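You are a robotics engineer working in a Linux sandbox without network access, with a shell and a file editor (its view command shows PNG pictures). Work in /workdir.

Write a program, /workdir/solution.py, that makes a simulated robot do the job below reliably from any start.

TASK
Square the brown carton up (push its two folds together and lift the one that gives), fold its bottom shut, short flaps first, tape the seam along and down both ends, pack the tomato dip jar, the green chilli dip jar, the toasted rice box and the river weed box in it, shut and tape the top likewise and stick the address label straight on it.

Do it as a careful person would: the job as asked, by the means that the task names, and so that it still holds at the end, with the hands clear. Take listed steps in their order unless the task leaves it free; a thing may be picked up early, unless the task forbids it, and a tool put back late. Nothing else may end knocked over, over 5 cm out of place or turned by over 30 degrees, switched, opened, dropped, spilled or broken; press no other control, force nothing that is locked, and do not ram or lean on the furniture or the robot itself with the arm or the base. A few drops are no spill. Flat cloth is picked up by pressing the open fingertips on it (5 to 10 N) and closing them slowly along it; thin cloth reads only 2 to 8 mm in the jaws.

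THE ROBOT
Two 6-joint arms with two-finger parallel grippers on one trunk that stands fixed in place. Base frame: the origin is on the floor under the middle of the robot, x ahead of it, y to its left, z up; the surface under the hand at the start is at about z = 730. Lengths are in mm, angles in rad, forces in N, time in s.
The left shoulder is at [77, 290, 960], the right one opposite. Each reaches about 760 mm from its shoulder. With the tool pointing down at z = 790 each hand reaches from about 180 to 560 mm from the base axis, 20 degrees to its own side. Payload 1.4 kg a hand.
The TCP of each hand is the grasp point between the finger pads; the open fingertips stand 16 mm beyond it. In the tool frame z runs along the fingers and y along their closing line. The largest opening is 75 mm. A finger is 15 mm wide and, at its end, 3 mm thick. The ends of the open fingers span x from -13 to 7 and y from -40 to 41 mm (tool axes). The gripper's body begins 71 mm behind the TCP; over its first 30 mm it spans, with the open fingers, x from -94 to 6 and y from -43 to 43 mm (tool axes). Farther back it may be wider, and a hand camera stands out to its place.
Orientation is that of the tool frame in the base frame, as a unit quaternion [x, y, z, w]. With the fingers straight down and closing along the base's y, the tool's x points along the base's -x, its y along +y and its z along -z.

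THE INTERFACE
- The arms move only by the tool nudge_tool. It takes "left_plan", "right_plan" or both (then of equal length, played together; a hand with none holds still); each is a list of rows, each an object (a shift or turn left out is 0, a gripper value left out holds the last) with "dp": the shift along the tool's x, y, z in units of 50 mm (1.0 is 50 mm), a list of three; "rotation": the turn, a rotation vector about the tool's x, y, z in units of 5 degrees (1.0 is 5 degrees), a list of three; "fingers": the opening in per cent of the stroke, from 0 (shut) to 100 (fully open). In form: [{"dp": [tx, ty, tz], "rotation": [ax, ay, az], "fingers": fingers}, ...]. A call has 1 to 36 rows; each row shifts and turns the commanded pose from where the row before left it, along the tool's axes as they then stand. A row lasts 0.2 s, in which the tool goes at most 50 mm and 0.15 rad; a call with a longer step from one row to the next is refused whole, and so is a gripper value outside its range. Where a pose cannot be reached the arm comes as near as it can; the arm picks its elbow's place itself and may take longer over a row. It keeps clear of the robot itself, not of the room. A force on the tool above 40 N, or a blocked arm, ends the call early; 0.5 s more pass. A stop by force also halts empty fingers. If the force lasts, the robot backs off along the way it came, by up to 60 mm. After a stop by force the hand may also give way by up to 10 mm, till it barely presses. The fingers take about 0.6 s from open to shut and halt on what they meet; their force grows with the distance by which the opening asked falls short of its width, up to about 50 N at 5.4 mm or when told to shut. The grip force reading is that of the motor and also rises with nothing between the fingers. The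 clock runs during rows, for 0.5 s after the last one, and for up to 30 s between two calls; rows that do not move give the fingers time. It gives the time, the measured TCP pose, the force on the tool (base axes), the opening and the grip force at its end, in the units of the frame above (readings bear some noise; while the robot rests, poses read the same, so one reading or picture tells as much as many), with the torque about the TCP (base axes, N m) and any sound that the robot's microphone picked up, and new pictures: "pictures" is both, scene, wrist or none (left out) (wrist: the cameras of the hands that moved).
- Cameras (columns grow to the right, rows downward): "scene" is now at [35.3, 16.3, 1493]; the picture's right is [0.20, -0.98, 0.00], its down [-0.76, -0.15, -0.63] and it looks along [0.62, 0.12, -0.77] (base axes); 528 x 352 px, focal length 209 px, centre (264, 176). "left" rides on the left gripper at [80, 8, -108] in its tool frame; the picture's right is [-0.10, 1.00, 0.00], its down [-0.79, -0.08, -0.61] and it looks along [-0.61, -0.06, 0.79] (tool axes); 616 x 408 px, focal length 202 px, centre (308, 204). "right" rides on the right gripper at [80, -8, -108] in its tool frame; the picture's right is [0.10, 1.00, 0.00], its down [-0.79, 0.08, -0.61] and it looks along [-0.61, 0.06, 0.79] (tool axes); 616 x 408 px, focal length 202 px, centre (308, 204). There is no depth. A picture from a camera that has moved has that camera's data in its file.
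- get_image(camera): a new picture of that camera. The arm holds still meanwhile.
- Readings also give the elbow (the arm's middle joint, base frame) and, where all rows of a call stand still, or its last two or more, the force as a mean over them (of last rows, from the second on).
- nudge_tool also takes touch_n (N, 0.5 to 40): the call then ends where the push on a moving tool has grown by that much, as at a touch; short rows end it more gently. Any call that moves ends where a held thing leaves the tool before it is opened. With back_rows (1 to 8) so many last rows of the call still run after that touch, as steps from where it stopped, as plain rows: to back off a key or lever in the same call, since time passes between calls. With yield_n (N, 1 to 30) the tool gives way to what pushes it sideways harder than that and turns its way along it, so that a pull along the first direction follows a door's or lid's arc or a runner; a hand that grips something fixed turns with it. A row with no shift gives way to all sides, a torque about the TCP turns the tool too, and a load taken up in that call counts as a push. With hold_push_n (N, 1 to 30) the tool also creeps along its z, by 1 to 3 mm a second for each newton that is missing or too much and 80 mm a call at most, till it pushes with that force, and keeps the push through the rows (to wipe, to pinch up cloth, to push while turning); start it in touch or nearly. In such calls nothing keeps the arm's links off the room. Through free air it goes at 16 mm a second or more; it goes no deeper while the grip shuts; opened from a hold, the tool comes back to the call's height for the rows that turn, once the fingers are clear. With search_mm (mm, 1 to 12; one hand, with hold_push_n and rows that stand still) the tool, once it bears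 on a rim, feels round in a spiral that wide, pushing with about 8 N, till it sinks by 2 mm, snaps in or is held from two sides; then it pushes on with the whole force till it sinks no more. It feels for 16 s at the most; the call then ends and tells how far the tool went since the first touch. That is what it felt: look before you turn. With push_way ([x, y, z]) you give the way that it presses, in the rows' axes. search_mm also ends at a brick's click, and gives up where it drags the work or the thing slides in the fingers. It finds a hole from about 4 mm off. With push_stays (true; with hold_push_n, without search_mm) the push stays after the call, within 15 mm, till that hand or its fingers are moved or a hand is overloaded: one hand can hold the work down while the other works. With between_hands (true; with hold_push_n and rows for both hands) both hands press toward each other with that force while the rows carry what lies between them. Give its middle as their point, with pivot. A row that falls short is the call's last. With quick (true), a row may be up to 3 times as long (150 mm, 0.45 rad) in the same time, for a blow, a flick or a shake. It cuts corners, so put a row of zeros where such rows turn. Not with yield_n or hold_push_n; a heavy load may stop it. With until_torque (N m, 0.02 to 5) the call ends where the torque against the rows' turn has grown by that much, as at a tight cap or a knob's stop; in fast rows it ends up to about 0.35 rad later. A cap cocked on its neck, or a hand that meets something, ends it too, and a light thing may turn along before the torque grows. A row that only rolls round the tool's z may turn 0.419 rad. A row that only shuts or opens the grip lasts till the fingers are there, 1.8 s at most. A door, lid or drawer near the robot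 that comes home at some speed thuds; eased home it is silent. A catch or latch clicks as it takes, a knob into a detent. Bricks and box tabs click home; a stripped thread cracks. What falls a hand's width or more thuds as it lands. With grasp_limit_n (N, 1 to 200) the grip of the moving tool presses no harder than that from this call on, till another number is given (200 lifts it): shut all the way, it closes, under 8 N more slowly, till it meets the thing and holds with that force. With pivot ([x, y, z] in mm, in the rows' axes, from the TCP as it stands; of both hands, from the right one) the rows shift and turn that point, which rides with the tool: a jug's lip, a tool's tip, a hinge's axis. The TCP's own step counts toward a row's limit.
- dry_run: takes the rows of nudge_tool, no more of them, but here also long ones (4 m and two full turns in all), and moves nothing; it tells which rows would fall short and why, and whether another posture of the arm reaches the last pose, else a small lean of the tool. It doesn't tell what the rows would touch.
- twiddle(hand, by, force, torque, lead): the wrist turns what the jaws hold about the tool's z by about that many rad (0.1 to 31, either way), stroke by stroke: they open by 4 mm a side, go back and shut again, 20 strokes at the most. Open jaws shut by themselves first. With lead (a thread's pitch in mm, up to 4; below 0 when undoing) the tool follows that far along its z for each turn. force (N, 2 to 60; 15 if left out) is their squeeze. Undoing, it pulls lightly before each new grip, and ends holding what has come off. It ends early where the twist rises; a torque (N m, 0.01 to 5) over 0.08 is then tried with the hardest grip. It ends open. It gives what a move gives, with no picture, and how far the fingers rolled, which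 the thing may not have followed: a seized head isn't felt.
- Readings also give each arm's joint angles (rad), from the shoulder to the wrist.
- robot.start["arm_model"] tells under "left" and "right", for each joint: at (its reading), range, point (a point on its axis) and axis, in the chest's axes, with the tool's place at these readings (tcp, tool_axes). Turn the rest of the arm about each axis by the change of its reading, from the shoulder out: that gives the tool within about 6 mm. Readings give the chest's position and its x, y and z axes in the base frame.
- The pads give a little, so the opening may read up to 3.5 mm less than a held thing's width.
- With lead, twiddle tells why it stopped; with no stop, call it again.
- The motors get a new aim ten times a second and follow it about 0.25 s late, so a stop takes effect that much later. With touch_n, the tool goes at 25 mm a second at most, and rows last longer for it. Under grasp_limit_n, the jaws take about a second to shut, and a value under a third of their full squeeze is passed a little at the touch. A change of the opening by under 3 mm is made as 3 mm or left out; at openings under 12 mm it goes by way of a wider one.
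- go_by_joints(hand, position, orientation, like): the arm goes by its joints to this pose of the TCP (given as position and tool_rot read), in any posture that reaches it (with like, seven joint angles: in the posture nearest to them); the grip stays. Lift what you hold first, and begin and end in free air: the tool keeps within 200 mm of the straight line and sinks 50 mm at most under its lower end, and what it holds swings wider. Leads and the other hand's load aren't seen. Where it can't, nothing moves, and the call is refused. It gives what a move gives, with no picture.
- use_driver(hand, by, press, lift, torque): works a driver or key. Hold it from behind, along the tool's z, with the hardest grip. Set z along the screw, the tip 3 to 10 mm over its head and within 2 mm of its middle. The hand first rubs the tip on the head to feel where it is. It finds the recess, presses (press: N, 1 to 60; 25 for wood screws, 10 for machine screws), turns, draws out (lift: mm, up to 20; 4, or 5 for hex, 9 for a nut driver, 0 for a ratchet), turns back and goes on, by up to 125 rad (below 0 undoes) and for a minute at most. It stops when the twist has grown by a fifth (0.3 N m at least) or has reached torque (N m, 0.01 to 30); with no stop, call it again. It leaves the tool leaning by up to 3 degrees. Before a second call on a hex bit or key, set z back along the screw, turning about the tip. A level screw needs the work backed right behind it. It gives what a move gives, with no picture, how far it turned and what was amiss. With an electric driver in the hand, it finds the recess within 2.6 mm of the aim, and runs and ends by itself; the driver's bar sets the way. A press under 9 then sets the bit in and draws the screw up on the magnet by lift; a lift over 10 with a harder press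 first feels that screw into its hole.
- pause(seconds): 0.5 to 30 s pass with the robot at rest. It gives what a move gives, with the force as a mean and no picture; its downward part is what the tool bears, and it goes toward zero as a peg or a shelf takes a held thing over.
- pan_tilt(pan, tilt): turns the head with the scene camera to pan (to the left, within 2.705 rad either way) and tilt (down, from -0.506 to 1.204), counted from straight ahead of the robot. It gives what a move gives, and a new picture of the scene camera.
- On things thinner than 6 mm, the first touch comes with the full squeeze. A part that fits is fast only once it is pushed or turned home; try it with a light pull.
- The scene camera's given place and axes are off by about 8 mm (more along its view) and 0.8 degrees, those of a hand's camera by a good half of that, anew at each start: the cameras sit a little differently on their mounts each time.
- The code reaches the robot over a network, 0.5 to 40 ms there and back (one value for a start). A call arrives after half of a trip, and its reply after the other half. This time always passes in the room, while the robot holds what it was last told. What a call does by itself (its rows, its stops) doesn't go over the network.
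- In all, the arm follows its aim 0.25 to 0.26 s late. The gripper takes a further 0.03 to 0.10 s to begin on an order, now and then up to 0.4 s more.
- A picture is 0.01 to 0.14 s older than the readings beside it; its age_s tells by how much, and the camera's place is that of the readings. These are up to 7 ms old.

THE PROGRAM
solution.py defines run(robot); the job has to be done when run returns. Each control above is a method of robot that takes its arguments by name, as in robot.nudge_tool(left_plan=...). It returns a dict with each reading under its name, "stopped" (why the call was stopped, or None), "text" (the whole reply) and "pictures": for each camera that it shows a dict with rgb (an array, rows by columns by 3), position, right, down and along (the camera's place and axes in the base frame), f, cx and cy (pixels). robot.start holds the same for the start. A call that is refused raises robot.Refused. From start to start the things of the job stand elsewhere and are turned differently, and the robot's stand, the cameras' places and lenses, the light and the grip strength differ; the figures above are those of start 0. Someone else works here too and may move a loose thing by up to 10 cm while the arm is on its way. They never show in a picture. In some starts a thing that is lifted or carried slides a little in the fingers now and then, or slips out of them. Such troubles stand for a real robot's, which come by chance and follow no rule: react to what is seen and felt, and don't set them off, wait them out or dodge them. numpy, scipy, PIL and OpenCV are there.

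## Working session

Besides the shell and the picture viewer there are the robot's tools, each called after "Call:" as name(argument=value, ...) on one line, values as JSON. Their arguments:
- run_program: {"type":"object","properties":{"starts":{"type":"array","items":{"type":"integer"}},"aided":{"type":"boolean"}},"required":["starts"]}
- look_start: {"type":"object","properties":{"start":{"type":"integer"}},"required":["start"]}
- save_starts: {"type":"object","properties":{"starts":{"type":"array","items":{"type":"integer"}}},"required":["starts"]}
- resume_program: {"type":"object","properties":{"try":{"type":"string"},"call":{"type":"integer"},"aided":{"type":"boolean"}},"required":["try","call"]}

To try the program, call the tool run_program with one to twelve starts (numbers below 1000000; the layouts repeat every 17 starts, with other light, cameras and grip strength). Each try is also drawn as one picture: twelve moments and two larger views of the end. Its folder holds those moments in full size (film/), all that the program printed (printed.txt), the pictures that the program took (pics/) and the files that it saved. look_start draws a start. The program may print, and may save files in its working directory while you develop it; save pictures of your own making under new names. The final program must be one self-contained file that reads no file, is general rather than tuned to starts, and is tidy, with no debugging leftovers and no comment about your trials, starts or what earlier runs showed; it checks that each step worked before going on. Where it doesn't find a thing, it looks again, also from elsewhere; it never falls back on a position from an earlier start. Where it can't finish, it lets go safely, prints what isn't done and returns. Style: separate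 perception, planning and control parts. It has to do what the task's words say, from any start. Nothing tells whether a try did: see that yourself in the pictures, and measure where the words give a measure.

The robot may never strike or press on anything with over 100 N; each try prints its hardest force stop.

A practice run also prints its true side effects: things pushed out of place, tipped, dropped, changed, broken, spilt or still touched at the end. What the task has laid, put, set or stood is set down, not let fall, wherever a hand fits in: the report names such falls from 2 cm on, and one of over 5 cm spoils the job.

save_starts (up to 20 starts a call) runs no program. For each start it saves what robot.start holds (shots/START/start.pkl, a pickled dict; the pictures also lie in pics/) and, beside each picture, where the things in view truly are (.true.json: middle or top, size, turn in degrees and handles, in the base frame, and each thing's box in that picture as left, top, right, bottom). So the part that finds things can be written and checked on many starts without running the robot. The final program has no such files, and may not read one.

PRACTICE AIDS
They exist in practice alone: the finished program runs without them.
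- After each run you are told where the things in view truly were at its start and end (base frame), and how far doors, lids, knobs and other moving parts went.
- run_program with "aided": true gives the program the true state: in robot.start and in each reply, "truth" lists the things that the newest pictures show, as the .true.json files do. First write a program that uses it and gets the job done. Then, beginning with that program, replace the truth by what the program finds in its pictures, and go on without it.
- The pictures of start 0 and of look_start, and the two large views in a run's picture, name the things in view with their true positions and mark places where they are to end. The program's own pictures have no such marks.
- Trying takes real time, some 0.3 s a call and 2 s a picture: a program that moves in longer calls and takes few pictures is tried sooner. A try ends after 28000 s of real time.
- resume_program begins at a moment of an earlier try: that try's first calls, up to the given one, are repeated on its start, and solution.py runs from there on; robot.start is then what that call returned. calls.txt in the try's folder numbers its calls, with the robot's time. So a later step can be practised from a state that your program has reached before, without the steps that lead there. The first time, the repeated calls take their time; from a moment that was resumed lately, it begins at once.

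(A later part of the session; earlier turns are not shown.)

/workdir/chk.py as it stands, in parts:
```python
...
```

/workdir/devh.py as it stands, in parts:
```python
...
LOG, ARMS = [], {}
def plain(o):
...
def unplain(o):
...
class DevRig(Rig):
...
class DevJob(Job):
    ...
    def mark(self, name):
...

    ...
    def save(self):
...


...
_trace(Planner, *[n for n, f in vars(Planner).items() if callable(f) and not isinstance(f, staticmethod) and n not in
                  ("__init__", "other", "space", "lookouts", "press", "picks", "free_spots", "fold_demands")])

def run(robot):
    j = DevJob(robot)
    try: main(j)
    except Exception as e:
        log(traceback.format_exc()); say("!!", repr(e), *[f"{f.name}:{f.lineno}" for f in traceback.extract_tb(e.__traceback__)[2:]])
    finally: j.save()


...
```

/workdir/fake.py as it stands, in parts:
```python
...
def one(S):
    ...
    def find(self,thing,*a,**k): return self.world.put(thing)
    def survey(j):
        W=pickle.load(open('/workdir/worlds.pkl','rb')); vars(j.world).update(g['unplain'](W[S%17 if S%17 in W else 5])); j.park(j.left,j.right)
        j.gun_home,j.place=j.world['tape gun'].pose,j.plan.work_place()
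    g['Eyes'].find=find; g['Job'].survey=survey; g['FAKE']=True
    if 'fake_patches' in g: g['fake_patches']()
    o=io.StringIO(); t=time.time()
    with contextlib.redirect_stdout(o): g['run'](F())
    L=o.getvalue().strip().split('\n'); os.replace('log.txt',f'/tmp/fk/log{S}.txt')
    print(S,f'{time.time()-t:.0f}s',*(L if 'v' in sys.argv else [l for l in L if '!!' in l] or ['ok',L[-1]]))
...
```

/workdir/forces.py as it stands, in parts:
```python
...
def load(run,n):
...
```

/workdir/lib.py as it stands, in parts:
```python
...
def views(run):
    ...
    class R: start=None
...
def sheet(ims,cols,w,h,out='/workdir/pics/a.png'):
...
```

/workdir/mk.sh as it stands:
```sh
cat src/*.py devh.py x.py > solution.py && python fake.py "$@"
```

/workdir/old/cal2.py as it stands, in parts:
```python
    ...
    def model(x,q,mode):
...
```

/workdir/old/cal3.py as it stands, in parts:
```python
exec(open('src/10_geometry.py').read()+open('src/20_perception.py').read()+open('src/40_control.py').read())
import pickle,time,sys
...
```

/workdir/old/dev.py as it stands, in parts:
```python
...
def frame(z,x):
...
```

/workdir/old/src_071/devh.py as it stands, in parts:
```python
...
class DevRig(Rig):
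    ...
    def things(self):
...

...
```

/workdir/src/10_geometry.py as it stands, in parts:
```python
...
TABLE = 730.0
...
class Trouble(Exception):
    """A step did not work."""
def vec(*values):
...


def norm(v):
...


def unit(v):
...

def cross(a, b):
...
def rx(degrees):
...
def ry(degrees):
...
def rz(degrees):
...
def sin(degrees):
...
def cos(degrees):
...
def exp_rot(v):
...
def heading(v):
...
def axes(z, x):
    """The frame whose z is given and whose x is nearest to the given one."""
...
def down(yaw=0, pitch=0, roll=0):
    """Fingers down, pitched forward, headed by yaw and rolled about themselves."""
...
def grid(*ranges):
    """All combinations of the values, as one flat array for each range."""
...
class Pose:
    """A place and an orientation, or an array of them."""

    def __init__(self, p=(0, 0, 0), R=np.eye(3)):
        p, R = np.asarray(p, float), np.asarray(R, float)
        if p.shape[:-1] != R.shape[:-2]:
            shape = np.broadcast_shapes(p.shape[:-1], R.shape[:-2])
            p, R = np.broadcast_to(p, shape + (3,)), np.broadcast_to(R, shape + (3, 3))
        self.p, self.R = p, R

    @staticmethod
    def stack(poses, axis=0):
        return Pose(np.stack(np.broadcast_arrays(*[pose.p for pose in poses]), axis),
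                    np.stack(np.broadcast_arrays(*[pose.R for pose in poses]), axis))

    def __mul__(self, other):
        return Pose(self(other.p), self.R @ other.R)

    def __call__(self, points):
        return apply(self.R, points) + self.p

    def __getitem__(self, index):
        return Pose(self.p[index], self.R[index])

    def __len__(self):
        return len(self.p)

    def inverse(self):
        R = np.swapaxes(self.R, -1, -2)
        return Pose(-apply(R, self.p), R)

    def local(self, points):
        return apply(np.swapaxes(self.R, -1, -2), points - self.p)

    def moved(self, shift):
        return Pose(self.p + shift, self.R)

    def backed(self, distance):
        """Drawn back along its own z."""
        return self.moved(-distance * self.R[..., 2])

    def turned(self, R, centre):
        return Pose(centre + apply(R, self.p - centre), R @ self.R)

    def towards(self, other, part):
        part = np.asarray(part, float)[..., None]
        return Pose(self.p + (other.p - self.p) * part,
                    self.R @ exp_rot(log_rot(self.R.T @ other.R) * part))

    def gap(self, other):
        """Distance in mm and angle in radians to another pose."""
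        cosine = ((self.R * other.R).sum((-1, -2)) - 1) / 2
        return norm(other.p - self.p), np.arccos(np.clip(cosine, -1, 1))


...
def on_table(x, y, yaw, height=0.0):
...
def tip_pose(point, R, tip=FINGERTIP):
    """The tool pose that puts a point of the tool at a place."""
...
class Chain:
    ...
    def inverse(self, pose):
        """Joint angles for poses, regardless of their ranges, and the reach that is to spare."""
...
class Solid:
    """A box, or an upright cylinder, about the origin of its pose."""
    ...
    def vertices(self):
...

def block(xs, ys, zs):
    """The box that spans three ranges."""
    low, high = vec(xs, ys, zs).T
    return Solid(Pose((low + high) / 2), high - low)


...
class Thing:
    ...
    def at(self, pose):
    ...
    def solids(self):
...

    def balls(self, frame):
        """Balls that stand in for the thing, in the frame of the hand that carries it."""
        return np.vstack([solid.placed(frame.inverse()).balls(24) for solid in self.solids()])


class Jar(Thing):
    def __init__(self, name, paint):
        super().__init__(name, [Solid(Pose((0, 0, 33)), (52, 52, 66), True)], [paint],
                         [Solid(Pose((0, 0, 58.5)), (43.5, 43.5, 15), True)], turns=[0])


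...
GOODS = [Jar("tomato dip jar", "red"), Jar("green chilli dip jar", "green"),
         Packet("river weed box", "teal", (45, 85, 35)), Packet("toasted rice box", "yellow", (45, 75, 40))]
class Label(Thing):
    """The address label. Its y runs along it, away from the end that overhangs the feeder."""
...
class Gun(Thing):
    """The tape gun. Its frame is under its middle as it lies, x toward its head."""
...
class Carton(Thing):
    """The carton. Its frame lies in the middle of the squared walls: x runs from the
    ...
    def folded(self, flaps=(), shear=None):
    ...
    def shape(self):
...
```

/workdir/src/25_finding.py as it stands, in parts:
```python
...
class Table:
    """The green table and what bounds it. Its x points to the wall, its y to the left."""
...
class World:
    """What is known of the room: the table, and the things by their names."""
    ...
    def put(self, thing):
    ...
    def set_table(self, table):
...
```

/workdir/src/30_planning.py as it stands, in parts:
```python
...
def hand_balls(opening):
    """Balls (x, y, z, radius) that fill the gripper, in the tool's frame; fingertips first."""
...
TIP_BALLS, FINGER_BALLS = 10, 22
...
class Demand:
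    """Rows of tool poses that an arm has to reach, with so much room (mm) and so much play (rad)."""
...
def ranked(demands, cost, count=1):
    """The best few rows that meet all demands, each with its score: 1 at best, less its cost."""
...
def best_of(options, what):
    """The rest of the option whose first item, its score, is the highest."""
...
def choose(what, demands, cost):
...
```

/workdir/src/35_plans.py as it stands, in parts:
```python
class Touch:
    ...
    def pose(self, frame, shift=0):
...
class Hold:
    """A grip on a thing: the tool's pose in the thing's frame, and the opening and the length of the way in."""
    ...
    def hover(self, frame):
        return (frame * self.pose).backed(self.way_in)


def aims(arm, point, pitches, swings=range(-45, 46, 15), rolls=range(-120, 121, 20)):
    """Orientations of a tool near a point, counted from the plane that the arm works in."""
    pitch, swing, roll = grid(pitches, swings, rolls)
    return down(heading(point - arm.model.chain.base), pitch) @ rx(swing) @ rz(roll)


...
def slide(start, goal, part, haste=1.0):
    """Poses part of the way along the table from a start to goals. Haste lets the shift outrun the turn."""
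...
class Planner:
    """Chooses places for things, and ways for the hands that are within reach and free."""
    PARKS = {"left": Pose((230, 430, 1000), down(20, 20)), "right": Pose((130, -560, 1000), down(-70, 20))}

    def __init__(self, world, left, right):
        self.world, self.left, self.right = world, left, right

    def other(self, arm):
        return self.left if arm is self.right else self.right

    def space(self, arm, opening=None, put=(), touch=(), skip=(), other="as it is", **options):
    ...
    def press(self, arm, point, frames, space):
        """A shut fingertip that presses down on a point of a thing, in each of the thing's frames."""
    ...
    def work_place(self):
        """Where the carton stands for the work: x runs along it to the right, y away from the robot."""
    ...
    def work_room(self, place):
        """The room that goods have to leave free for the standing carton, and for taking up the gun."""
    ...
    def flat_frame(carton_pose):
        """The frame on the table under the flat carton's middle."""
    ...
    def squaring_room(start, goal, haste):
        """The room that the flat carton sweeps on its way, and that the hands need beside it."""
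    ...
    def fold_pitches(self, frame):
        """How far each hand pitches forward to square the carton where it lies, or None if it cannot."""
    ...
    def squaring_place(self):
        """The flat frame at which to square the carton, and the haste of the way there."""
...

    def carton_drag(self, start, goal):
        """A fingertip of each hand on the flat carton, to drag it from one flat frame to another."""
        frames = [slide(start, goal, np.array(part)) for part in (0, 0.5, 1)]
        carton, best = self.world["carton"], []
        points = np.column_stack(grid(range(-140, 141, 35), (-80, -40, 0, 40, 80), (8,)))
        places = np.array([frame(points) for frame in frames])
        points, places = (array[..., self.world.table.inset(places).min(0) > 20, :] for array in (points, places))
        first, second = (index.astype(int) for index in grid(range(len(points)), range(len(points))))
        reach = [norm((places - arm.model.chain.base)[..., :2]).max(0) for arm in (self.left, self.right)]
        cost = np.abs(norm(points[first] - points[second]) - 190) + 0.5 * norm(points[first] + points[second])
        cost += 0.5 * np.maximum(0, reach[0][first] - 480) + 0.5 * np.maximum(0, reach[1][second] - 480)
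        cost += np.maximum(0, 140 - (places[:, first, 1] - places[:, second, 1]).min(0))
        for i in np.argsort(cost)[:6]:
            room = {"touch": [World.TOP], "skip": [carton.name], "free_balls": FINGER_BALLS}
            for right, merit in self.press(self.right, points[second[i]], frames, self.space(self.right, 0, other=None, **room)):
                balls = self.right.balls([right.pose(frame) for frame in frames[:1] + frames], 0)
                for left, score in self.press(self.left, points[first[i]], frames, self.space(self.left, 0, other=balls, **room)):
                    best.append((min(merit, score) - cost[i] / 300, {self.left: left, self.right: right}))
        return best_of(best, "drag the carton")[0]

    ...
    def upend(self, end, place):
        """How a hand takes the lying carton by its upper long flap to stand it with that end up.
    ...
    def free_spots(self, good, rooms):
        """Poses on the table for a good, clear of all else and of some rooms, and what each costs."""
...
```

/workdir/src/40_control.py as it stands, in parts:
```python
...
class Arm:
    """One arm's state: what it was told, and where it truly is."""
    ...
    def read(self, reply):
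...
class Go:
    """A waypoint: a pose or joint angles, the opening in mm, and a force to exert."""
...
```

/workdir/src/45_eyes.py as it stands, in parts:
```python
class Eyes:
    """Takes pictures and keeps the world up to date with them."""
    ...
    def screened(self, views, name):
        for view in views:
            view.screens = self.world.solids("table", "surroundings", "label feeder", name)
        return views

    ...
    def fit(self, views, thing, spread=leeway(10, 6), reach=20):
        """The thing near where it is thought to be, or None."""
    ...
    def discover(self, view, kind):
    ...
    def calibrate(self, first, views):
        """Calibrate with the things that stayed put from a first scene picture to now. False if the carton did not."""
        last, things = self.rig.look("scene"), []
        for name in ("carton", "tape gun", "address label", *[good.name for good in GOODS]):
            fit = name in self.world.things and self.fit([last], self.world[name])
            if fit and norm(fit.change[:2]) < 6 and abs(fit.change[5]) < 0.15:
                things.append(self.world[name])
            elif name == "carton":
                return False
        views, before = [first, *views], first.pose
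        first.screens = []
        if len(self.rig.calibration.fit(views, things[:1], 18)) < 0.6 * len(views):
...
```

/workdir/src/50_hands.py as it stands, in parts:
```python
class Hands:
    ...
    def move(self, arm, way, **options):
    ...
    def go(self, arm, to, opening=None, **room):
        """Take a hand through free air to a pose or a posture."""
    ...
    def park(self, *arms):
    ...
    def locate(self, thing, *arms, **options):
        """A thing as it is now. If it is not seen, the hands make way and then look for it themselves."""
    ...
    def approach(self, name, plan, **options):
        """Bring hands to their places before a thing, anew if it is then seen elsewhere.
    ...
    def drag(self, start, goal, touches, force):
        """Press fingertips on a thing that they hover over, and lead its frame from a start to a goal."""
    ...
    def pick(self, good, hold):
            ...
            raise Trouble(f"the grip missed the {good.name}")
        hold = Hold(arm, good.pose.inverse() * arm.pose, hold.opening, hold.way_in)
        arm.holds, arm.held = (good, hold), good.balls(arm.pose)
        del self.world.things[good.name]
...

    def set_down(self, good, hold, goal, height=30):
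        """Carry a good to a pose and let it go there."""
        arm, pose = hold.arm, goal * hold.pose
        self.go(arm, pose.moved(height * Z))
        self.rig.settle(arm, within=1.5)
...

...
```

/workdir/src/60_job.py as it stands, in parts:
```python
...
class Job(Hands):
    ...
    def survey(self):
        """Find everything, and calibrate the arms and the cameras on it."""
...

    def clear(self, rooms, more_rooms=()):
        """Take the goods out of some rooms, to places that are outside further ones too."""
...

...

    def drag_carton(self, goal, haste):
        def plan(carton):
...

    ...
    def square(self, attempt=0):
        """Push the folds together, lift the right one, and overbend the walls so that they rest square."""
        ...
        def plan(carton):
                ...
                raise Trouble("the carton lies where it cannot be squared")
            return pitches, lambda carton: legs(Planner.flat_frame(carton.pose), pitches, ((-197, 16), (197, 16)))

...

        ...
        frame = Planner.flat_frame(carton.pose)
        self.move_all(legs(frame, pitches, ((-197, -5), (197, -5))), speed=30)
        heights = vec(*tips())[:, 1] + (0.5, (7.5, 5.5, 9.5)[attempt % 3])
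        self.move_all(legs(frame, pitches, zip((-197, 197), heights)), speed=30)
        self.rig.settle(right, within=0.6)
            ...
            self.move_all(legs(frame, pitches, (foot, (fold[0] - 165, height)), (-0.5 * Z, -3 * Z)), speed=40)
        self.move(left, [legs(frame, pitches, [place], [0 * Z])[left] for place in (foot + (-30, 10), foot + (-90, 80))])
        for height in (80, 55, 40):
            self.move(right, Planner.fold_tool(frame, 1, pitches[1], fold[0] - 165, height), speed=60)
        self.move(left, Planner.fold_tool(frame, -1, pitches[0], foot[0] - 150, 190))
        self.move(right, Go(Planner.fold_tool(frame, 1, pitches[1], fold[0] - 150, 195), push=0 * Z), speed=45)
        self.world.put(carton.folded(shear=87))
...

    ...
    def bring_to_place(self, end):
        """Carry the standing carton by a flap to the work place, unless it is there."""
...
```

View /workdir/pics/a.png

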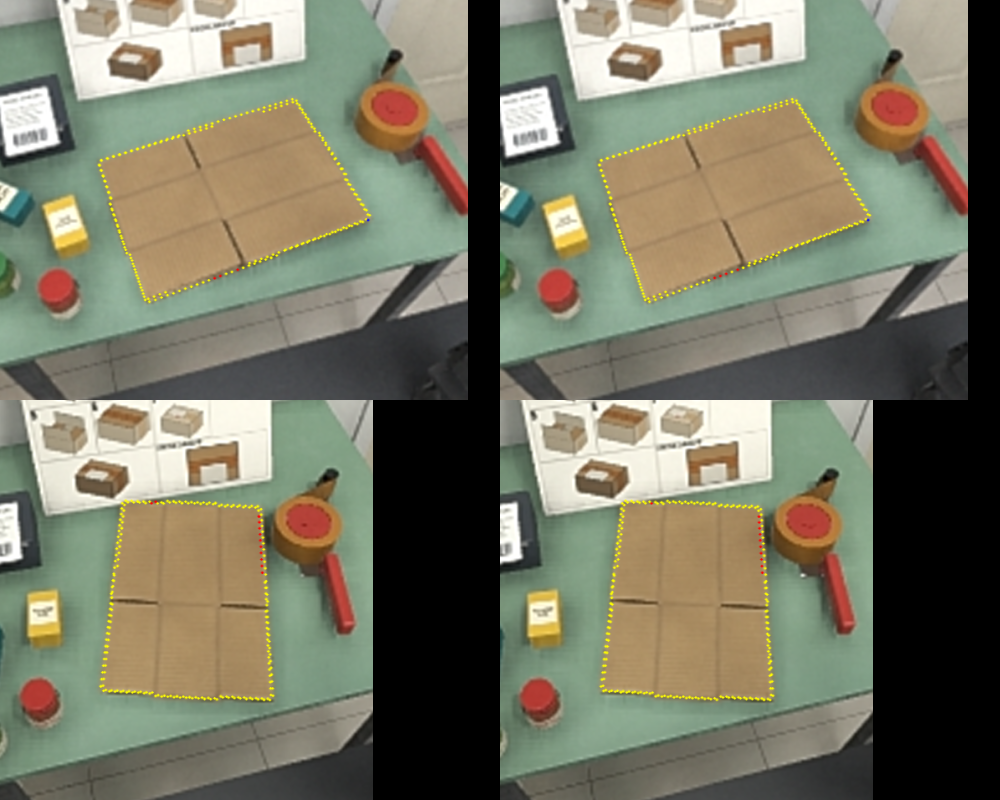

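```bash
cd /workdir && python - <<'EOF'
import re
p='src/45_eyes.py'; s=open(p).read()
old=s[s.index("            fit = name in self.world.things and self.fit([last]"):s.index("                things.append(self.world[name])")]
new='''            fits = [name in self.world.things and self.fit([view], self.world[name]) for view in (first, last)]
            if all(fits) and np.all(np.less(fits[0].thing.pose.gap(fits[1].thing.pose), (4, 0.1))):
'''
s=s.replace(old,new); open(p,'w').write(s)
EOF
cat > mkworlds.py <<'EOF'
from lib import *
W=pickle.load(open('worlds.pkl','rb'))
for s in range(17):
    fs=sorted(glob.glob(f'runs/*_start{s}/snaps.pkl'))
    for f in fs[::-1]:
        sn=pickle.load(open(f,'rb'))
        if 'survey' in sn and int(f.split('/')[1][:3])>70: W[s]=sn['survey']['world']; break
    else:
        if s in W: continue
        v=views(f'072_start{s}')[0]
        w=World(); w.set_table(Table(v)); e=Eyes(None,w)
        for k in (Carton(),Gun(),Label(),*GOODS): e.discover(v,k)
        W[s]=plain(vars(w))
pickle.dump(W,open('worlds.pkl','wb')); print({s:len(w['things']) for s,w in W.items()})
EOF
python mkworlds.py
cat >> lib.py <<'EOF'
def world(s):
    w=World(); vars(w).update(unplain(pickle.load(open('/workdir/worlds.pkl','rb'))[s])); return w
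def planner(s):
    st=pickle.load(open(f'/workdir/shots/{s}/start.pkl','rb')); L,R=Arm('left',st),Arm('right',st); ARMS.update(left=L,right=R)
    for a in (L,R): a.q_goal=a.model.inverse(Planner.PARKS[a.name])[0]
    return Planner(world(s),L,R)
def topmap(w,extra=(),title='',k=.3,pts=()):
    def px(p): return np.stack([(380-p[...,1])*k,(860-p[...,0])*k],-1).astype(np.int32)
    im=np.full((int(760*k),int(1060*k),3),255,np.uint8)
    def poly(P,col,t=1): cv2.polylines(im,[cv2.convexHull(px(P))],True,col,t,cv2.LINE_AA)
    cv2.fillConvexPoly(im,cv2.convexHull(px(w.table.pose(np.c_[Solid.CORNERS[:,:2]*w.table.half,np.zeros(8)]))),(215,240,215))
    f,sp=w.table.leaflet; cv2.line(im,*[tuple(px(f((0,y,0))).tolist()) for y in(-sp/2,sp/2)],(0,0,0),2)
    for so in extra: poly(so.vertices(),(230,170,170))
    for n,t in w.things.items():
        if n in('table','surroundings'): continue
        col=(0,0,255) if 'tomato' in n else (0,160,0) if 'chilli' in n else (0,190,220) if 'rice' in n else (160,160,0) if 'weed' in n else (30,90,160) if n=='carton' else (100,100,100)
        for so in t.solids(): poly(so.vertices(),col,2 if t.name in [g.name for g in GOODS] else 1)
    for p in pts: cv2.circle(im,tuple(px(p).tolist()),1,(255,0,255),-1)
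    for y in(300,-300): cv2.circle(im,tuple(px(vec(110,y)).tolist()),4,(0,0,0),-1)
    cv2.putText(im,str(title),(5,18),0,.6,(0,0,0),2); cv2.rectangle(im,(0,0),(im.shape[1]-1,im.shape[0]-1),(0,0,0)); return im
EOF
cat > t.py <<'EOF'
from lib import *
ims=[]
for s in range(17):
    P=planner(s); w=P.world; place=P.work_place(); rooms=P.work_room(place); here=P.flat_frame(w['carton'].pose); t=str(s)
    if not P.fold_pitches(here):
        try:
            goal,haste=P.squaring_place(); r=P.squaring_room(here,goal,haste); rooms+=r; t+=' drag'
        except Trouble: t+=' none'
    else: rooms+=P.squaring_room(here,here,1)
    ims.append(topmap(w,rooms,t,pts=P.free_spots(w['tomato dip jar'],rooms)[0]))
sheet(ims,5,318,228)
EOF
python t.py
```

```text
{0: 10, 1: 10, 2: 10, 3: 10, 4: 10, 5: 10, 6: 10, 7: 10, 8: 10, 9: 10, 10: 10, 11: 10, 12: 10, 13: 10, 14: 10, 15: 10, 16: 10}
```

View /workdir/pics/a.png

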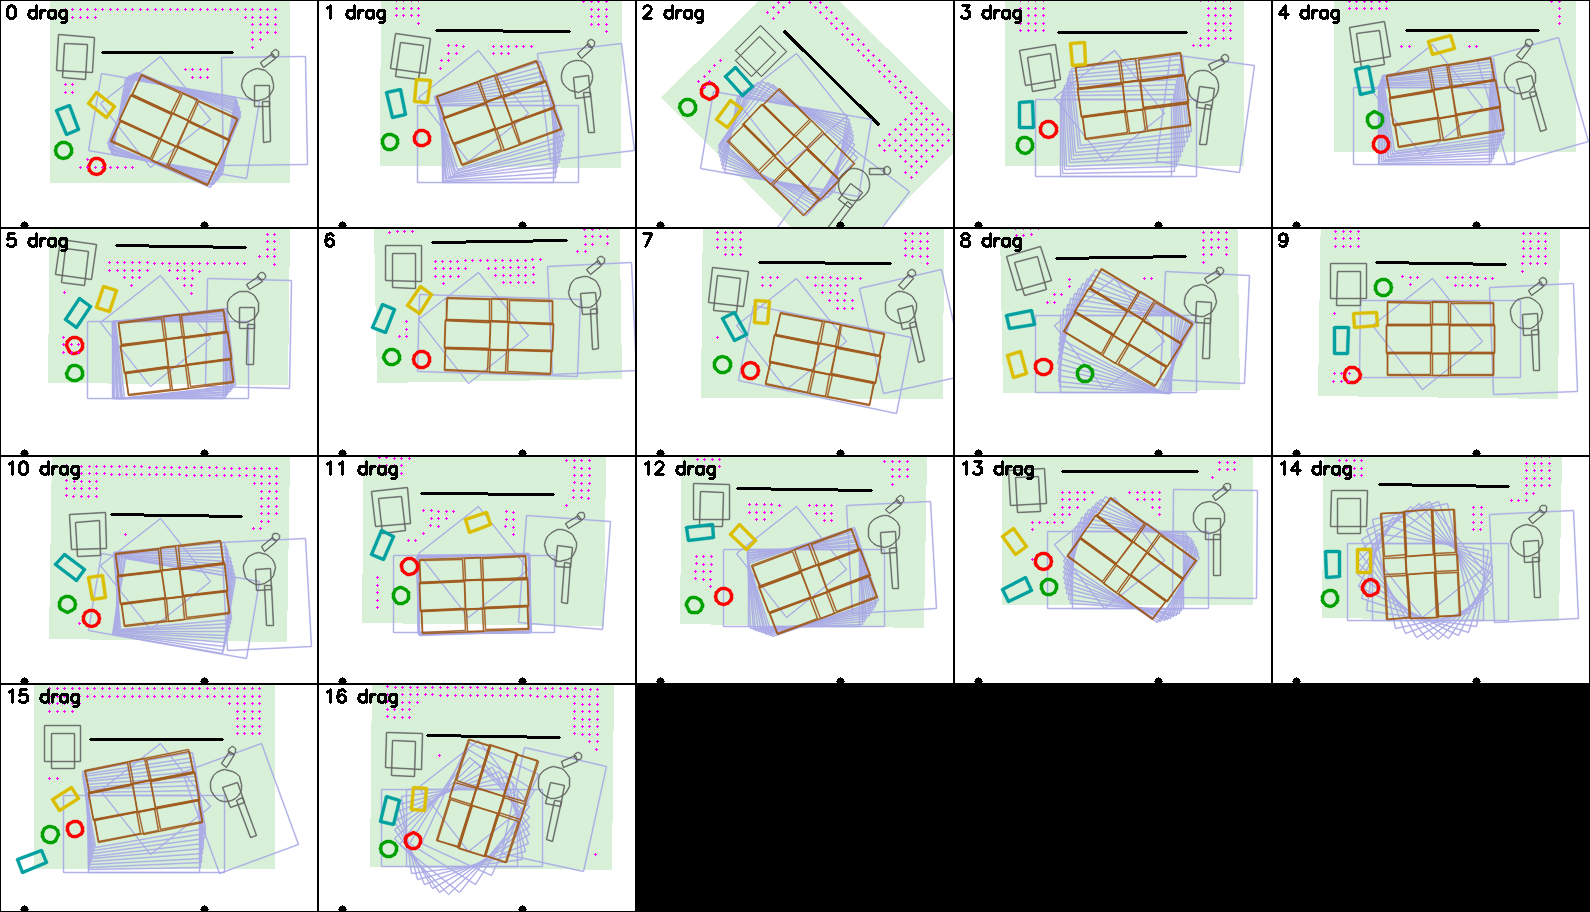

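```bash
cd /workdir
python - <<'EOF'
p='src/10_geometry.py'; s=open(p).read()
s=s.replace('''def block(xs, ys, zs):''','''class Cloud:
    """A set of balls (x, y, z, radius) that serves as a solid."""

    def __init__(self, balls):
        self.balls = balls

    def placed(self, pose):
        return Cloud(np.column_stack([pose(self.balls[:, :3]), self.balls[:, 3]]))

    def distance(self, points):
        centres = self.balls[:, :3]
        squares = (points ** 2).sum(-1)[..., None] + (centres ** 2).sum(-1) - 2 * points @ centres.T
        return (np.sqrt(np.maximum(squares, 0)) - self.balls[:, 3]).min(-1)


def block(xs, ys, zs):''')
s=s.replace('''    def balls(self, frame):
        """Balls that stand in for the thing, in the frame of the hand that carries it."""
        return np.vstack([solid.placed(frame.inverse()).balls(24) for solid in self.solids()])
''','''    def balls(self, frame):
        """Balls that stand in for the thing, in the frame of the hand that carries it."""
        return np.vstack([solid.placed(frame.inverse()).balls(24) for solid in self.solids()])

    def gap(self, solids, poses=None):
        """How far the thing is from some solids, or would be at each of some poses."""
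        balls = np.vstack([solid.balls(36) for solid in self.shape])
        poses = self.pose if poses is None else poses[:, None]
        return (distance(solids, poses(balls[:, :3])) - balls[:, 3]).min(-1) - 5
''')
open(p,'w').write(s)

p='src/35_plans.py'; s=open(p).read()
a=s.index("    @staticmethod\n    def squaring_room"); b=s.index("    def carton_drag")
s=s[:a]+'''    FOLD_WAYS = {-1: ((-194, 30), (-194, 2), (-180, 2), (-205, 25), (-280, 100)),
                 1: ((194, 30), (194, 7), (135, 110), (10, 150), (10, 60))}

    @staticmethod
    def fold_tool(frame, side, pitch, x, z):
        """Shut fingers that lean against the left (-1) or the right (1) fold."""
        return frame * tip_pose(np.stack(np.broadcast_arrays(x, 0.0, z), -1),
                                rx(pitch) @ axes(vec(-side * sin(24), 0, -cos(24)), -Y))

    def squaring_room(self):
        """The room that the carton and the hands need while it is squared, in the flat frame."""
        hand = Cloud(hand_balls(0) + (0, 0, 0, 10))
        balls = np.vstack([hand.placed(self.fold_tool(Pose(), side, pitch, *place)).balls for side, way in self.FOLD_WAYS.items()
                           for place in way for pitch in (0, 8)])
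        return [block((-188, 188), (-131, 131), (0, 200)), block((-250, 0), (-131, 131), (60, 200)),
                Cloud(balls[balls[:, 2] - balls[:, 3] < 80])]

    @staticmethod
    def swept_room(start, goal, haste):
        """The room that the flat carton sweeps on its way."""
        return [block((-188, 188), (-131, 131), (0, 200)).placed(slide(start, goal, np.array(part), haste))
                for part in np.linspace(0.1, 1, 10)]

    def fold_demands(self, frames, pitches, skip):
        return [Demand(self.space(arm, 0, touch=[World.TOP], skip=skip, other=None, free_balls=FINGER_BALLS),
                       [self.fold_tool(frames, side, pitch, *place) for place in self.FOLD_WAYS[side]], 10, 0.15)
                for arm, side, pitch in zip((self.left, self.right), (-1, 1), pitches)]

    def fold_pitches(self, frame, skip=()):
        """How far each hand pitches forward to square the carton where it lies, or None if it cannot."""
        pitch_left, pitch_right = grid((0, 8, 16), (0, 8, 16))
        demands = self.fold_demands(frame, (pitch_left, pitch_right), ["carton", *skip])
        if self.world.table.inset(frame(vec((-200, -30, 0), (200, -30, 0)))).min() > 0:
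            for row, score in ranked(demands, (pitch_left + pitch_right) / 100):
                if score > 0.25:
                    return pitch_left[row], pitch_right[row]
        return None

    def squaring_place(self):
        """The flat frame at which to square the carton, and the haste of the way there."""
        carton, goods = self.world["carton"], self.world.goods()
        start = self.flat_frame(carton.pose)
        x, y, yaw, haste, pitch = grid(range(360, 541, 20), range(-280, -59, 15), range(-130, -49, 10), (1, 3), (0, 8))
        goals = on_table(x, y, yaw)
        outline = start.local(carton.pose(carton.outline()))
        fixed = self.world.solids("table", "carton", *[good.name for good in goods])
        rooms = self.squaring_room()
        room, gaps = np.full(len(x), 50.0), [good.gap(rooms, goals.inverse() * good.pose) for good in goods]
        for part in np.linspace(0.125, 1, 8):
            frames = slide(start, goals, part, haste)
            room = np.minimum(room, distance(fixed, frames[:, None](outline)).min(1) - min(15, 100 * part - 15))
            gaps = [np.minimum(gap, good.gap(rooms[:1], frames.inverse() * good.pose)) for gap, good in zip(gaps, goods)]
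        inset = self.world.table.inset(goals[:, None](vec((-200, -50, 0), (200, -50, 0)))).min(1)
        length, angle = start.gap(goals)
        cost = length / 600 + angle / 4 + pitch / 60 + np.abs(yaw + 90) / 200 + haste / 100
        cost += np.maximum(0, -room) / 10 + np.maximum(0, 20 - inset) / 25
        cost += sum(0.3 * (gap < 0) + np.clip(8 - gap, 0, 8) / 80 for gap in gaps)
        demands = self.fold_demands(goals, (pitch, 0 * pitch), ["carton", *[good.name for good in goods]])
        for demand in demands:
            demand.room = 18
        row = choose("square the carton", demands, cost)
        return goals[row], haste[row]

'''+s[b:]
a=s.index("    @staticmethod\n    def good_grips")
s=s[:a]+'''    @staticmethod
    def good_grips(good):
        """Tool poses in a good's frame, and what each costs."""
        height = 2 * good.shape[0].half[2]
        if isinstance(good, Jar):
            yaw, pitch, along, lean = grid(range(0, 360, 15), (-30, -20, -10, 0, 15, 30, 45, 55, 62), (0,), (0,))
        else:
            yaw, pitch, along, lean = grid((90, 270), (-30, -20, -10, 0, 15, 30, 40, 48, 55), (-24, -12, 0, 12, 24),
                                           (-24, -12, 0, 12, 24))
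        place = np.stack([0 * yaw, along, height - 4 + 0 * yaw], -1)
        return Pose(place, ry(lean) @ down(yaw, pitch)), np.abs(pitch) / 150 + np.abs(along) / 120 + np.abs(lean) / 30

    def picks(self, good, arm, count):
        """The best few holds of a hand on a good, each with its score."""
        grips, cost = self.good_grips(good)
        poses, found = good.pose * grips, []
        for opening, penalty in ((75, 0), (2 * good.shape[0].half[0] + 14, 0.1)):
            space = self.space(arm, opening, touch=[World.TOP], skip=[good.name], other=None)
            demand = Demand(space, [poses.backed(70), poses.backed(35), poses, poses.moved(30 * Z)], 10, 0.2)
            lowest = poses.p[:, 2] + 16 * poses.R[:, 2, 2] - opening / 2 * np.abs(poses.R[:, 2, 1]) - TABLE
            found += [(Hold(arm, grips[row], opening, 70), score)
                      for row, score in ranked([demand], np.where(lowest > 3, cost + penalty, np.inf), count)]
        return sorted(found, key=lambda pair: -pair[1])[:count]

    def free_spots(self, good, rooms, better_not):
        """Poses on the table for a good, clear of all else and of some rooms, and what each costs."""
        table = self.world.table
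        x, y, turn = grid(np.arange(34 - table.half[0], 120, 15), np.arange(table.half[1] - 34, -table.half[1], -15),
                          range(-90, 91, 30))
        spots = Pose(table.pose(np.column_stack([x, y, 0 * x])), rz(turn) @ good.pose.R)
        gap = np.minimum(good.gap(self.world.solids("table", good.name), spots) - 8, good.gap(rooms, spots) - 4)
        keep = (gap > 0) & (table.inset(spots[:, None](good.shape[0].vertices())).min(1) > 8)
        spots, gap = spots[keep], gap[keep]
        cost = norm(spots.p - good.pose.p) / 800 + np.maximum(0, 15 - gap) / 60 + np.abs(turn[keep]) / 900
        return spots, cost + 0.8 * (good.gap(better_not, spots) < 4)

    def move_away(self, good, rooms, better_not=()):
        """A hold on a good and a pose for it outside some rooms, or None if no hand can take it there."""
        spots, costs = self.free_spots(good, rooms, better_not)
        best = []
        for arm in (self.left, self.right):
            for hold, merit in self.picks(good, arm, 5):
                poses = spots * hold.settled(0.5)
                space = self.space(arm, min(hold.opening, 64), touch=[World.TOP], skip=[good.name], other=None)
                demand = Demand(space, [poses.moved(30 * Z), poses, poses.backed(60)], 12, 0.3)
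                best += [(score + merit, hold, spots[row]) for row, score in ranked([demand], costs)]
        return max(best, key=lambda option: option[0])[1:] if best else None
'''
s=s.replace('''        return (frame * self.pose).backed(self.way_in)
''','''        return (frame * self.pose).backed(self.way_in)

    def settled(self, part):
        """The grip after the thing has turned some part of the way to lie flush between the pads."""
        closing = self.pose.R[:, 1]
        turn = cross(closing, unit(closing * (1, 1, 0)))
        return Pose(self.pose.p, exp_rot(part * turn) @ self.pose.R)
''')
open(p,'w').write(s)

p='src/60_job.py'; s=open(p).read()
a=s.index("    def clear(self"); b=s.index("    def drag_carton")
s=s[:a]+'''    def clear(self, rooms, better_not=()):
        """Take the goods out of some rooms, if possible to places that are outside further ones too."""
        for _ in range(10):
            inside = [good for good in self.world.goods() if good.gap(rooms) < 0]
            if not inside:
                return
            movable = next((good for good in inside if self.plan.move_away(good, rooms, better_not)), None)
            if movable is None:
                break
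            self.move_away(movable.name, rooms, better_not)
        raise Trouble("the table could not be cleared")

    def move_away(self, name, rooms, better_not):
        def plan(good):
            chosen = self.plan.move_away(good, rooms, better_not)
            if not chosen:
                raise Trouble(f"no way was found to move the {name}")
            hold = chosen[0]
            return chosen, lambda good: {hold.arm: Go(hold.hover(good.pose), hold.opening)}
        good, (hold, goal) = self.approach(name, plan)
        hold = self.pick(good, hold)
        self.locate(self.set_down(good, hold, goal), hold.arm)

    def make_room(self):
        """Drag the flat carton to where both hands can square it, with the goods out of their way."""
        def here():
            return Planner.flat_frame(self.carton.pose)

        def squaring_room(frame):
            return [solid.placed(frame) for solid in self.plan.squaring_room()]

        work_room = self.plan.work_room(self.place)
        self.locate(self.carton)
        for _ in range(3):
            if self.plan.fold_pitches(here()):
                return self.clear(work_room + squaring_room(here()) * any(good.gap(work_room) < 0 for good in self.world.goods()))
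            goal, haste = self.plan.squaring_place()
            self.clear(Planner.swept_room(here(), goal, haste) + squaring_room(goal), work_room)
            for _ in range(6):
                if self.plan.fold_pitches(here()) or np.all(np.less(here().gap(goal), (4, 0.03))):
                    break
                self.drag_carton(goal, haste)
        raise Trouble("the flat carton could not be brought to a place where it can be squared")

'''+s[b:]
s=s.replace("((-197, 16), (197, 16))","((-194, 16), (194, 16))").replace("((-197, -5), (197, -5))","((-194, -5), (194, -5))").replace("zip((-197, 197), heights)","zip((-194, 194), heights)")
s=s.replace("for place in (foot + (-30, 10), foot + (-90, 80))])","for place in Planner.FOLD_WAYS[-1][-2:]])")
s=s.replace('''        self.move(left, Planner.fold_tool(frame, -1, pitches[0], foot[0] - 150, 190))
''','''        self.world.put(carton.folded(shear=135))
        self.park(left)
''')
open(p,'w').write(s)
p='src/50_hands.py'; s=open(p).read()
s=s.replace("hold = Hold(arm, good.pose.inverse() * arm.pose, hold.opening, hold.way_in)\n        arm.holds","hold = Hold(arm, good.pose.inverse() * arm.pose, min(hold.opening, 64), hold.way_in)\n        arm.holds")
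s=s.replace("arm, pose = hold.arm, goal * hold.pose\n        self.go(arm, pose.moved(height * Z))","arm, pose = hold.arm, goal * hold.settled(0.5)\n        self.go(arm, pose.moved(height * Z))")
open(p,'w').write(s)
p='devh.py'; s=open(p).read()
s=s.replace('"free_spots", "fold_demands")','"free_spots", "fold_demands", "squaring_room", "work_room")'); open(p,'w').write(s)
EOF
cat > x.py <<'EOF'
def main(j):
    j.survey(); j.mark('survey')
    j.make_room(); j.mark('room')
    j.square(); j.mark('square')
    j.upend('bottom'); j.bring_to_place('bottom'); j.mark('upend')
EOF
sed -i "s#os.replace('log.txt',f'/tmp/fk/log{S}.txt')#os.replace('log.txt',f'/tmp/fk/log{S}.txt'); os.replace('snaps.pkl',f'/tmp/fk/snaps{S}.pkl')#" fake.py
./mk.sh all; for s in $(seq 0 16); do echo -n "$s: drags $(grep -c 'plan carton_drag' /tmp/fk/log$s.txt) moves $(($(grep -c 'plan move_away .*Hold' /tmp/fk/log$s.txt)/2)); "; done
```

```text
0 9s [54] !! Trouble('no way was found to stand the carton up') upend:2125 approach:1874 plan:2122 wrapped:2280 upend:1423 best_of:1177
1 7s ok calls 63
2 7s ok calls 79
3 6s ok calls 84
4 9s [47] !! Trouble('the table could not be cleared') make_room:2039 clear:2014
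5 1s ok calls 40
6 1s ok calls 40
7 7s ok calls 71
8 7s [38] !! Trouble('the table could not be cleared') make_room:2039 clear:2014
9 3s ok calls 59
10 3s [43] !! Trouble('no way was found to stand the carton up') upend:2125 approach:1874 plan:2122 wrapped:2280 upend:1423 best_of:1177
11 10s ok calls 79
12 5s ok calls 61
13 4s ok calls 53
14 6s ok calls 77
15 5s [54] !! Trouble('no way was found to stand the carton up') upend:2125 approach:1874 plan:2122 wrapped:2280 upend:1423 best_of:1177
16 11s [95] !! Trouble('no way was found to stand the carton up') upend:2125 approach:1874 plan:2122 wrapped:2280 upend:1423 best_of:1177
0: drags 1 moves 1; 1: drags 1 moves 1; 2: drags 1 moves 2; 3: drags 1 moves 2; 4: drags 1 moves 3; 5: drags 0 moves 0; 6: drags 0 moves 0; 7: drags 0 moves 3; 8: drags 1 moves 2; 9: drags 0 moves 1; 10: drags 1 moves 0; 11: drags 0 moves 3; 12: drags 0 moves 2; 13: drags 1 moves 0; 14: drags 2 moves 1; 15: drags 1 moves 1; 16: drags 3 moves 3; 
```

```bash
cd /workdir && python - <<'EOF'
p='devh.py'; s=open(p).read()
s=s.replace('''    finally: j.save()''','''        j.snaps["fail"] = dict(n=DevRig.n, world=plain(vars(j.world)))
    finally: j.save()''')
open(p,'w').write(s)
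EOF
cat >> lib.py <<'EOF'
def fk(s,mark='fail'):
    """planner in the state of a fake run's mark"""
    P=planner(s); vars(P.world).update(unplain(pickle.load(open(f'/tmp/fk/snaps{s}.pkl','rb'))[mark]['world'])); return P
EOF
./mk.sh 0 4 8 10 15 16 >/dev/null; cat > t.py <<'EOF'
from lib import *
ims=[]
for s in (0,4,8,10,15,16):
    P=fk(s); w=P.world; place=P.work_place(); rooms=P.work_room(place)
    ims.append(topmap(w,rooms,s,k=.45))
sheet(ims,3,477,342)
EOF
python t.py
```

```text
(no output)
```

View /workdir/pics/a.png

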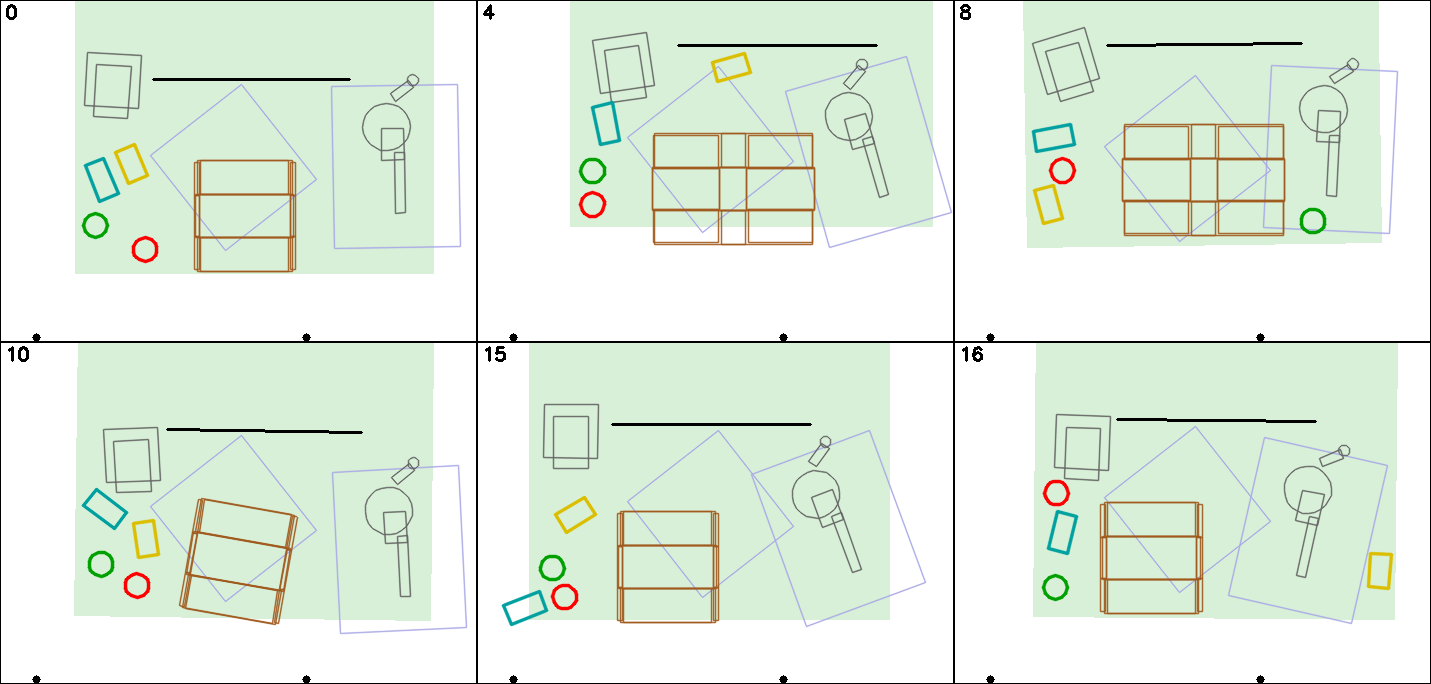

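```bash
cd /workdir && cat > t.py <<'EOF'
from lib import *
P=planner(5); w=P.world; w.things={'table':World.TOP,'carton':w['carton']}; w.table.half=vec(900,900)
place=on_table(480,-160,-52)
for yaw in (-120,-105,-90,-75,-60):
    print('yaw',yaw,'  y=',*[f'{y:4d}' for y in range(-40,-281,-30)])
    for x in range(360,541,20):
        o=[]
        for y in range(-40,-281,-30):
            F=on_table(x,y,yaw); c=Carton(F*Pose((-75,0,Carton.HALF[2]+2.2)),87); w.put(c)
            sq=bool(P.fold_pitches(F))
            up='-'
            if sq:
                try: r=P.upend('bottom',place); up=r[1].arm.name[0].upper()+('' if norm(r[3].p[:2]-place.p[:2])<1 else "'")
                except Trouble: up='s'
            o.append(f'{up:>4}')
        print(f'{x:11d}  ',*o)
EOF
python t.py
```

```text
yaw -120   y=  -40  -70 -100 -130 -160 -190 -220 -250 -280
        360      -    -    -    -    -    -    -    -    -
        380      -    -    -    -    -    -    -    -    -
        400      -    -    -    -    -    -    -    -    -
        420      -    -    -    -    -    -    -    -    -
        440      -    -    -    -    -    -    -    -    -
        460      -    -    -    -    -    -    -    -    -
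        480      -    -    -    -    -    -    -    -    -
        500      -    -    -    -    -    -    -    -    -
        520      -    -    -    -    -    -    -    -    -
        540      -    -    -    -    -    -    -    -    -
yaw -105   y=  -40  -70 -100 -130 -160 -190 -220 -250 -280
        360      s   R'   R'   R'   R'   R'   R'   R'   R'
        380     R'   R'   R'   R'   R'   R'   R'   L'    L
        400     R'   R'   R'   R'   R'   R'   L'    L    L
        420     R'   R'   R'   R'   R'   R'   L'    L    L
        440     R'   R'   R'   R'   R'   R'   L'    L    L
        460     R'   R'   R'   R'   R'   L'    L    L    -
        480      L    L    L    L   R'   L'    L    -    -
        500      L    L    L   R'    -    -    -    -    -
        520      -    -    -    -    -    -    -    -    -
        540      -    -    -    -    -    -    -    -    -
yaw -90   y=  -40  -70 -100 -130 -160 -190 -220 -250 -280
        360      s    s    s    s    s    s    s    s    s
        380      s    s    s    s    s    s    s    s    s
        400     R'   R'   R'   R'   R'   R'    L    L    L
        420     R'   R'   R'   R'   L'   L'    L    L    L
        440     R'   R'   R'   R'   L'   L'    L    L    L
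        460     R'   R'   R'   R'   L'   L'    L    L    L
        480     R'   R'   R'   L'   L'   L'    L    L    L
        500     R'   R'   R'   R'   L'    L    L    L    L
        520     R'   R'   R'   L'   L'    L    L    L    L
        540     R'   R'   R'   L'   L'    L    L    L    -
yaw -75   y=  -40  -70 -100 -130 -160 -190 -220 -250 -280
        360      s    s    s    s    s    s    s    s    s
        380      s    s    s    s    s    s    s    s    s
        400      s    s    s    s    s    s    s    s    s
        420     R'   R'   R'   L'   L'   L'   L'   L'   L'
        440     R'   L'   L'   L'    L    L    L    L    L
        460     R'   L'   L'   L'    L    L    L    L    -
        480     R'   L'   L'   L'    L    L    L    -    -
        500     R'   L'   L'   L'    L    L    -    -    -
        520     R'   L'   L'    L    -    -    -    -    -
        540      -    -    -    -    -    -    -    -    -
yaw -60   y=  -40  -70 -100 -130 -160 -190 -220 -250 -280
        360      -    -    -    -    -    -    -    -    -
        380      -    -    -    -    -    -    -    -    -
        400      -    -    -    -    -    -    -    -    -
        420      -    -    -    s    s    s    s    -    -
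        440     L'   L'   L'   L'   L'    -    -    -    -
        460     L'    -    -    -    -    -    -    -    -
        480      -    -    -    -    -    -    -    -    -
        500      -    -    -    -    -    -    -    -    -
        520      -    -    -    -    -    -    -    -    -
        540      -    -    -    -    -    -    -    -    -
```

```bash
cd /workdir && python - <<'EOF'
p='src/35_plans.py'; s=open(p).read()
s=s.replace('''    def fold_pitches(self, frame, skip=()):''','''    @staticmethod
    def flap_room(frame):
        """How much farther from the robot the carton lies than a hand needs to get at its near flaps."""
        return frame.p[..., 0] - 402 - 1.5 * (heading(frame.R[..., 0]) + 90)

    def fold_pitches(self, frame):''')
s=s.replace('''(pitch_left, pitch_right), ["carton", *skip])
        if self.world.table.inset(frame(vec((-200, -30, 0), (200, -30, 0)))).min() > 0:''','''(pitch_left, pitch_right), ["carton"])
        if self.flap_room(frame) > 0 and self.world.table.inset(frame(vec((-200, -30, 0), (200, -30, 0)))).min() > 0:''')
s=s.replace("grid(range(360, 541, 20), range(-280, -59, 15), range(-130, -49, 10), (1, 3), (0, 8))","grid(range(380, 541, 15), range(-280, -59, 15), range(-111, -68, 7), (1, 3), (0, 8))")
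s=s.replace('''        row = choose("square the carton", demands, cost)''','''        row = choose("square the carton", demands, np.where(self.flap_room(goals) > 6, cost, np.inf))''')
s=s.replace('''    PARKS = {''','''    FAR_ROOM = block((545, 900), (-700, -10), (TABLE, TABLE + 200))
    PARKS = {''')
s+='''
    def pull(self, packet):
        """A hand, its fingertip on a box that is too far away to be gripped, and the pose to drag the box to."""
        dx, dy = grid(range(-120, 121, 20), range(-120, 121, 20))
        shifts, solids, options = np.column_stack([dx, dy, 0 * dx]), self.world.solids("table", packet.name), []
        gap = np.min([packet.gap(solids, packet.pose.moved(part * shifts)) - 12 * part for part in (0.25, 0.5, 0.75, 1)], 0)
        shifts = shifts[(gap > min(0, packet.gap(solids)) - 3) & (np.hypot(dx, dy) > 30)
                        & (self.world.table.inset(packet.pose.p + shifts) > 50)]
        for arm in (self.left, self.right):
            reach = norm((packet.pose.p + shifts - arm.model.chain.base)[:, :2])
            for i in np.argsort(reach)[:4]:
                point = packet.pose.local(packet.pose.p - 6 * unit(shifts[i])) + 2 * packet.shape[0].half[2] * Z
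                goal, space = packet.pose.moved(shifts[i]), self.space(arm, 0, touch=[packet], other=None)
                options += [(score - reach[i] / 100, arm, touch, goal)
                            for touch, score in self.press(arm, point, [packet.pose, goal], space)]
        return best_of(options, f"reach the {packet.name}")
'''
open(p,'w').write(s)
p='src/60_job.py'; s=open(p).read()
a=s.index("    def clear(self"); b=s.index("    def move_away")
s=s[:a]+'''    def clear(self, rooms, better_not=()):
        """Take the goods out of some rooms, if possible to places that are outside further ones too."""
        for _ in range(10):
            inside = [good for good in self.world.goods() if good.gap(rooms) < 0]
            if not inside:
                return
            movable = next((good for good in inside if self.plan.move_away(good, rooms, better_not)), None)
            if movable:
                self.move_away(movable.name, rooms, better_not)
            else:
                self.get_at(inside[0], rooms)
        raise Trouble("the table could not be cleared")

    def get_at(self, good, rooms):
        """Make it easier to take a good: take away a neighbour that is in the way, or pull it nearer."""
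        around = [*rooms, Solid(good.pose, (190, 190, 400), True)]
        for other in sorted(self.world.goods(), key=lambda other: norm(other.pose.p - good.pose.p))[1:]:
            if other.gap(around[-1:]) < 0 and self.plan.move_away(other, around):
                return self.move_away(other.name, around, ())
        if isinstance(good, Jar):
            raise Trouble(f"no way was found to move the {good.name}")

        def plan(packet):
            arm, touch, _ = chosen = self.plan.pull(packet)
            return chosen, lambda packet: {arm: Go(touch.pose(packet.pose, 30 * Z), 0)}
        packet, (arm, touch, goal) = self.approach(good.name, plan)
        self.drag(packet.pose, goal, {arm: touch}, 3.5)
        self.locate(packet.at(goal), arm)

'''+s[b:]
s=s.replace('''                return self.clear(work_room + squaring_room(here()) * any(good.gap(work_room) < 0 for good in self.world.goods()))
''','''                far = any(good.gap([Planner.FAR_ROOM]) < 0 for good in self.world.goods())
                return far and self.clear([Planner.FAR_ROOM, *squaring_room(here())], work_room)
''')
s=s.replace('''        work_room = self.plan.work_room(self.place)
        self.locate(self.carton)''','''        work_room = [*self.plan.work_room(self.place), Planner.FAR_ROOM]
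        self.locate(self.carton)''')
s=s.replace('''        for _ in range(3):
            length, angle = self.carton.pose.gap(goal)''','''        self.clear([*self.plan.work_room(self.place), Planner.FAR_ROOM])
        for _ in range(3):
            length, angle = self.carton.pose.gap(goal)''')
open(p,'w').write(s)
EOF
cat > cnt.sh <<'EOF'
for s in $(seq 0 16); do echo -n "$s: d$(grep -c 'plan carton_drag' /tmp/fk/log$s.txt) m$(($(grep -c 'plan move_away .*Hold' /tmp/fk/log$s.txt)/2)) p$(grep -c 'plan pull' /tmp/fk/log$s.txt) s$(grep -c 'plan shift' /tmp/fk/log$s.txt); "; done; echo
EOF
chmod +x cnt.sh; ./mk.sh all; ./cnt.sh
```

```text
0 5s ok calls 62
1 5s ok calls 62
2 10s ok calls 90
3 8s ok calls 94
4 12s ok calls 139
5 1s ok calls 40
6 1s ok calls 40
7 12s ok calls 72
8 9s ok calls 102
9 5s ok calls 70
10 7s ok calls 78
11 11s ok calls 98
12 6s ok calls 61
13 3s ok calls 53
14 6s ok calls 95
15 6s ok calls 81
16 13s ok calls 122
0: d1 m1 p0 s0; 1: d1 m1 p0 s0; 2: d1 m3 p0 s1; 3: d1 m3 p0 s1; 4: d1 m6 p1 s1; 5: d0 m0 p0 s0; 6: d0 m0 p0 s0; 7: d0 m3 p0 s0; 8: d1 m4 p0 s1; 9: d0 m2 p0 s1; 10: d1 m2 p0 s1; 11: d1 m4 p0 s1; 12: d0 m2 p0 s0; 13: d1 m0 p0 s0; 14: d3 m1 p0 s1; 15: d2 m1 p0 s1; 16: d3 m4 p0 s1; 
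```

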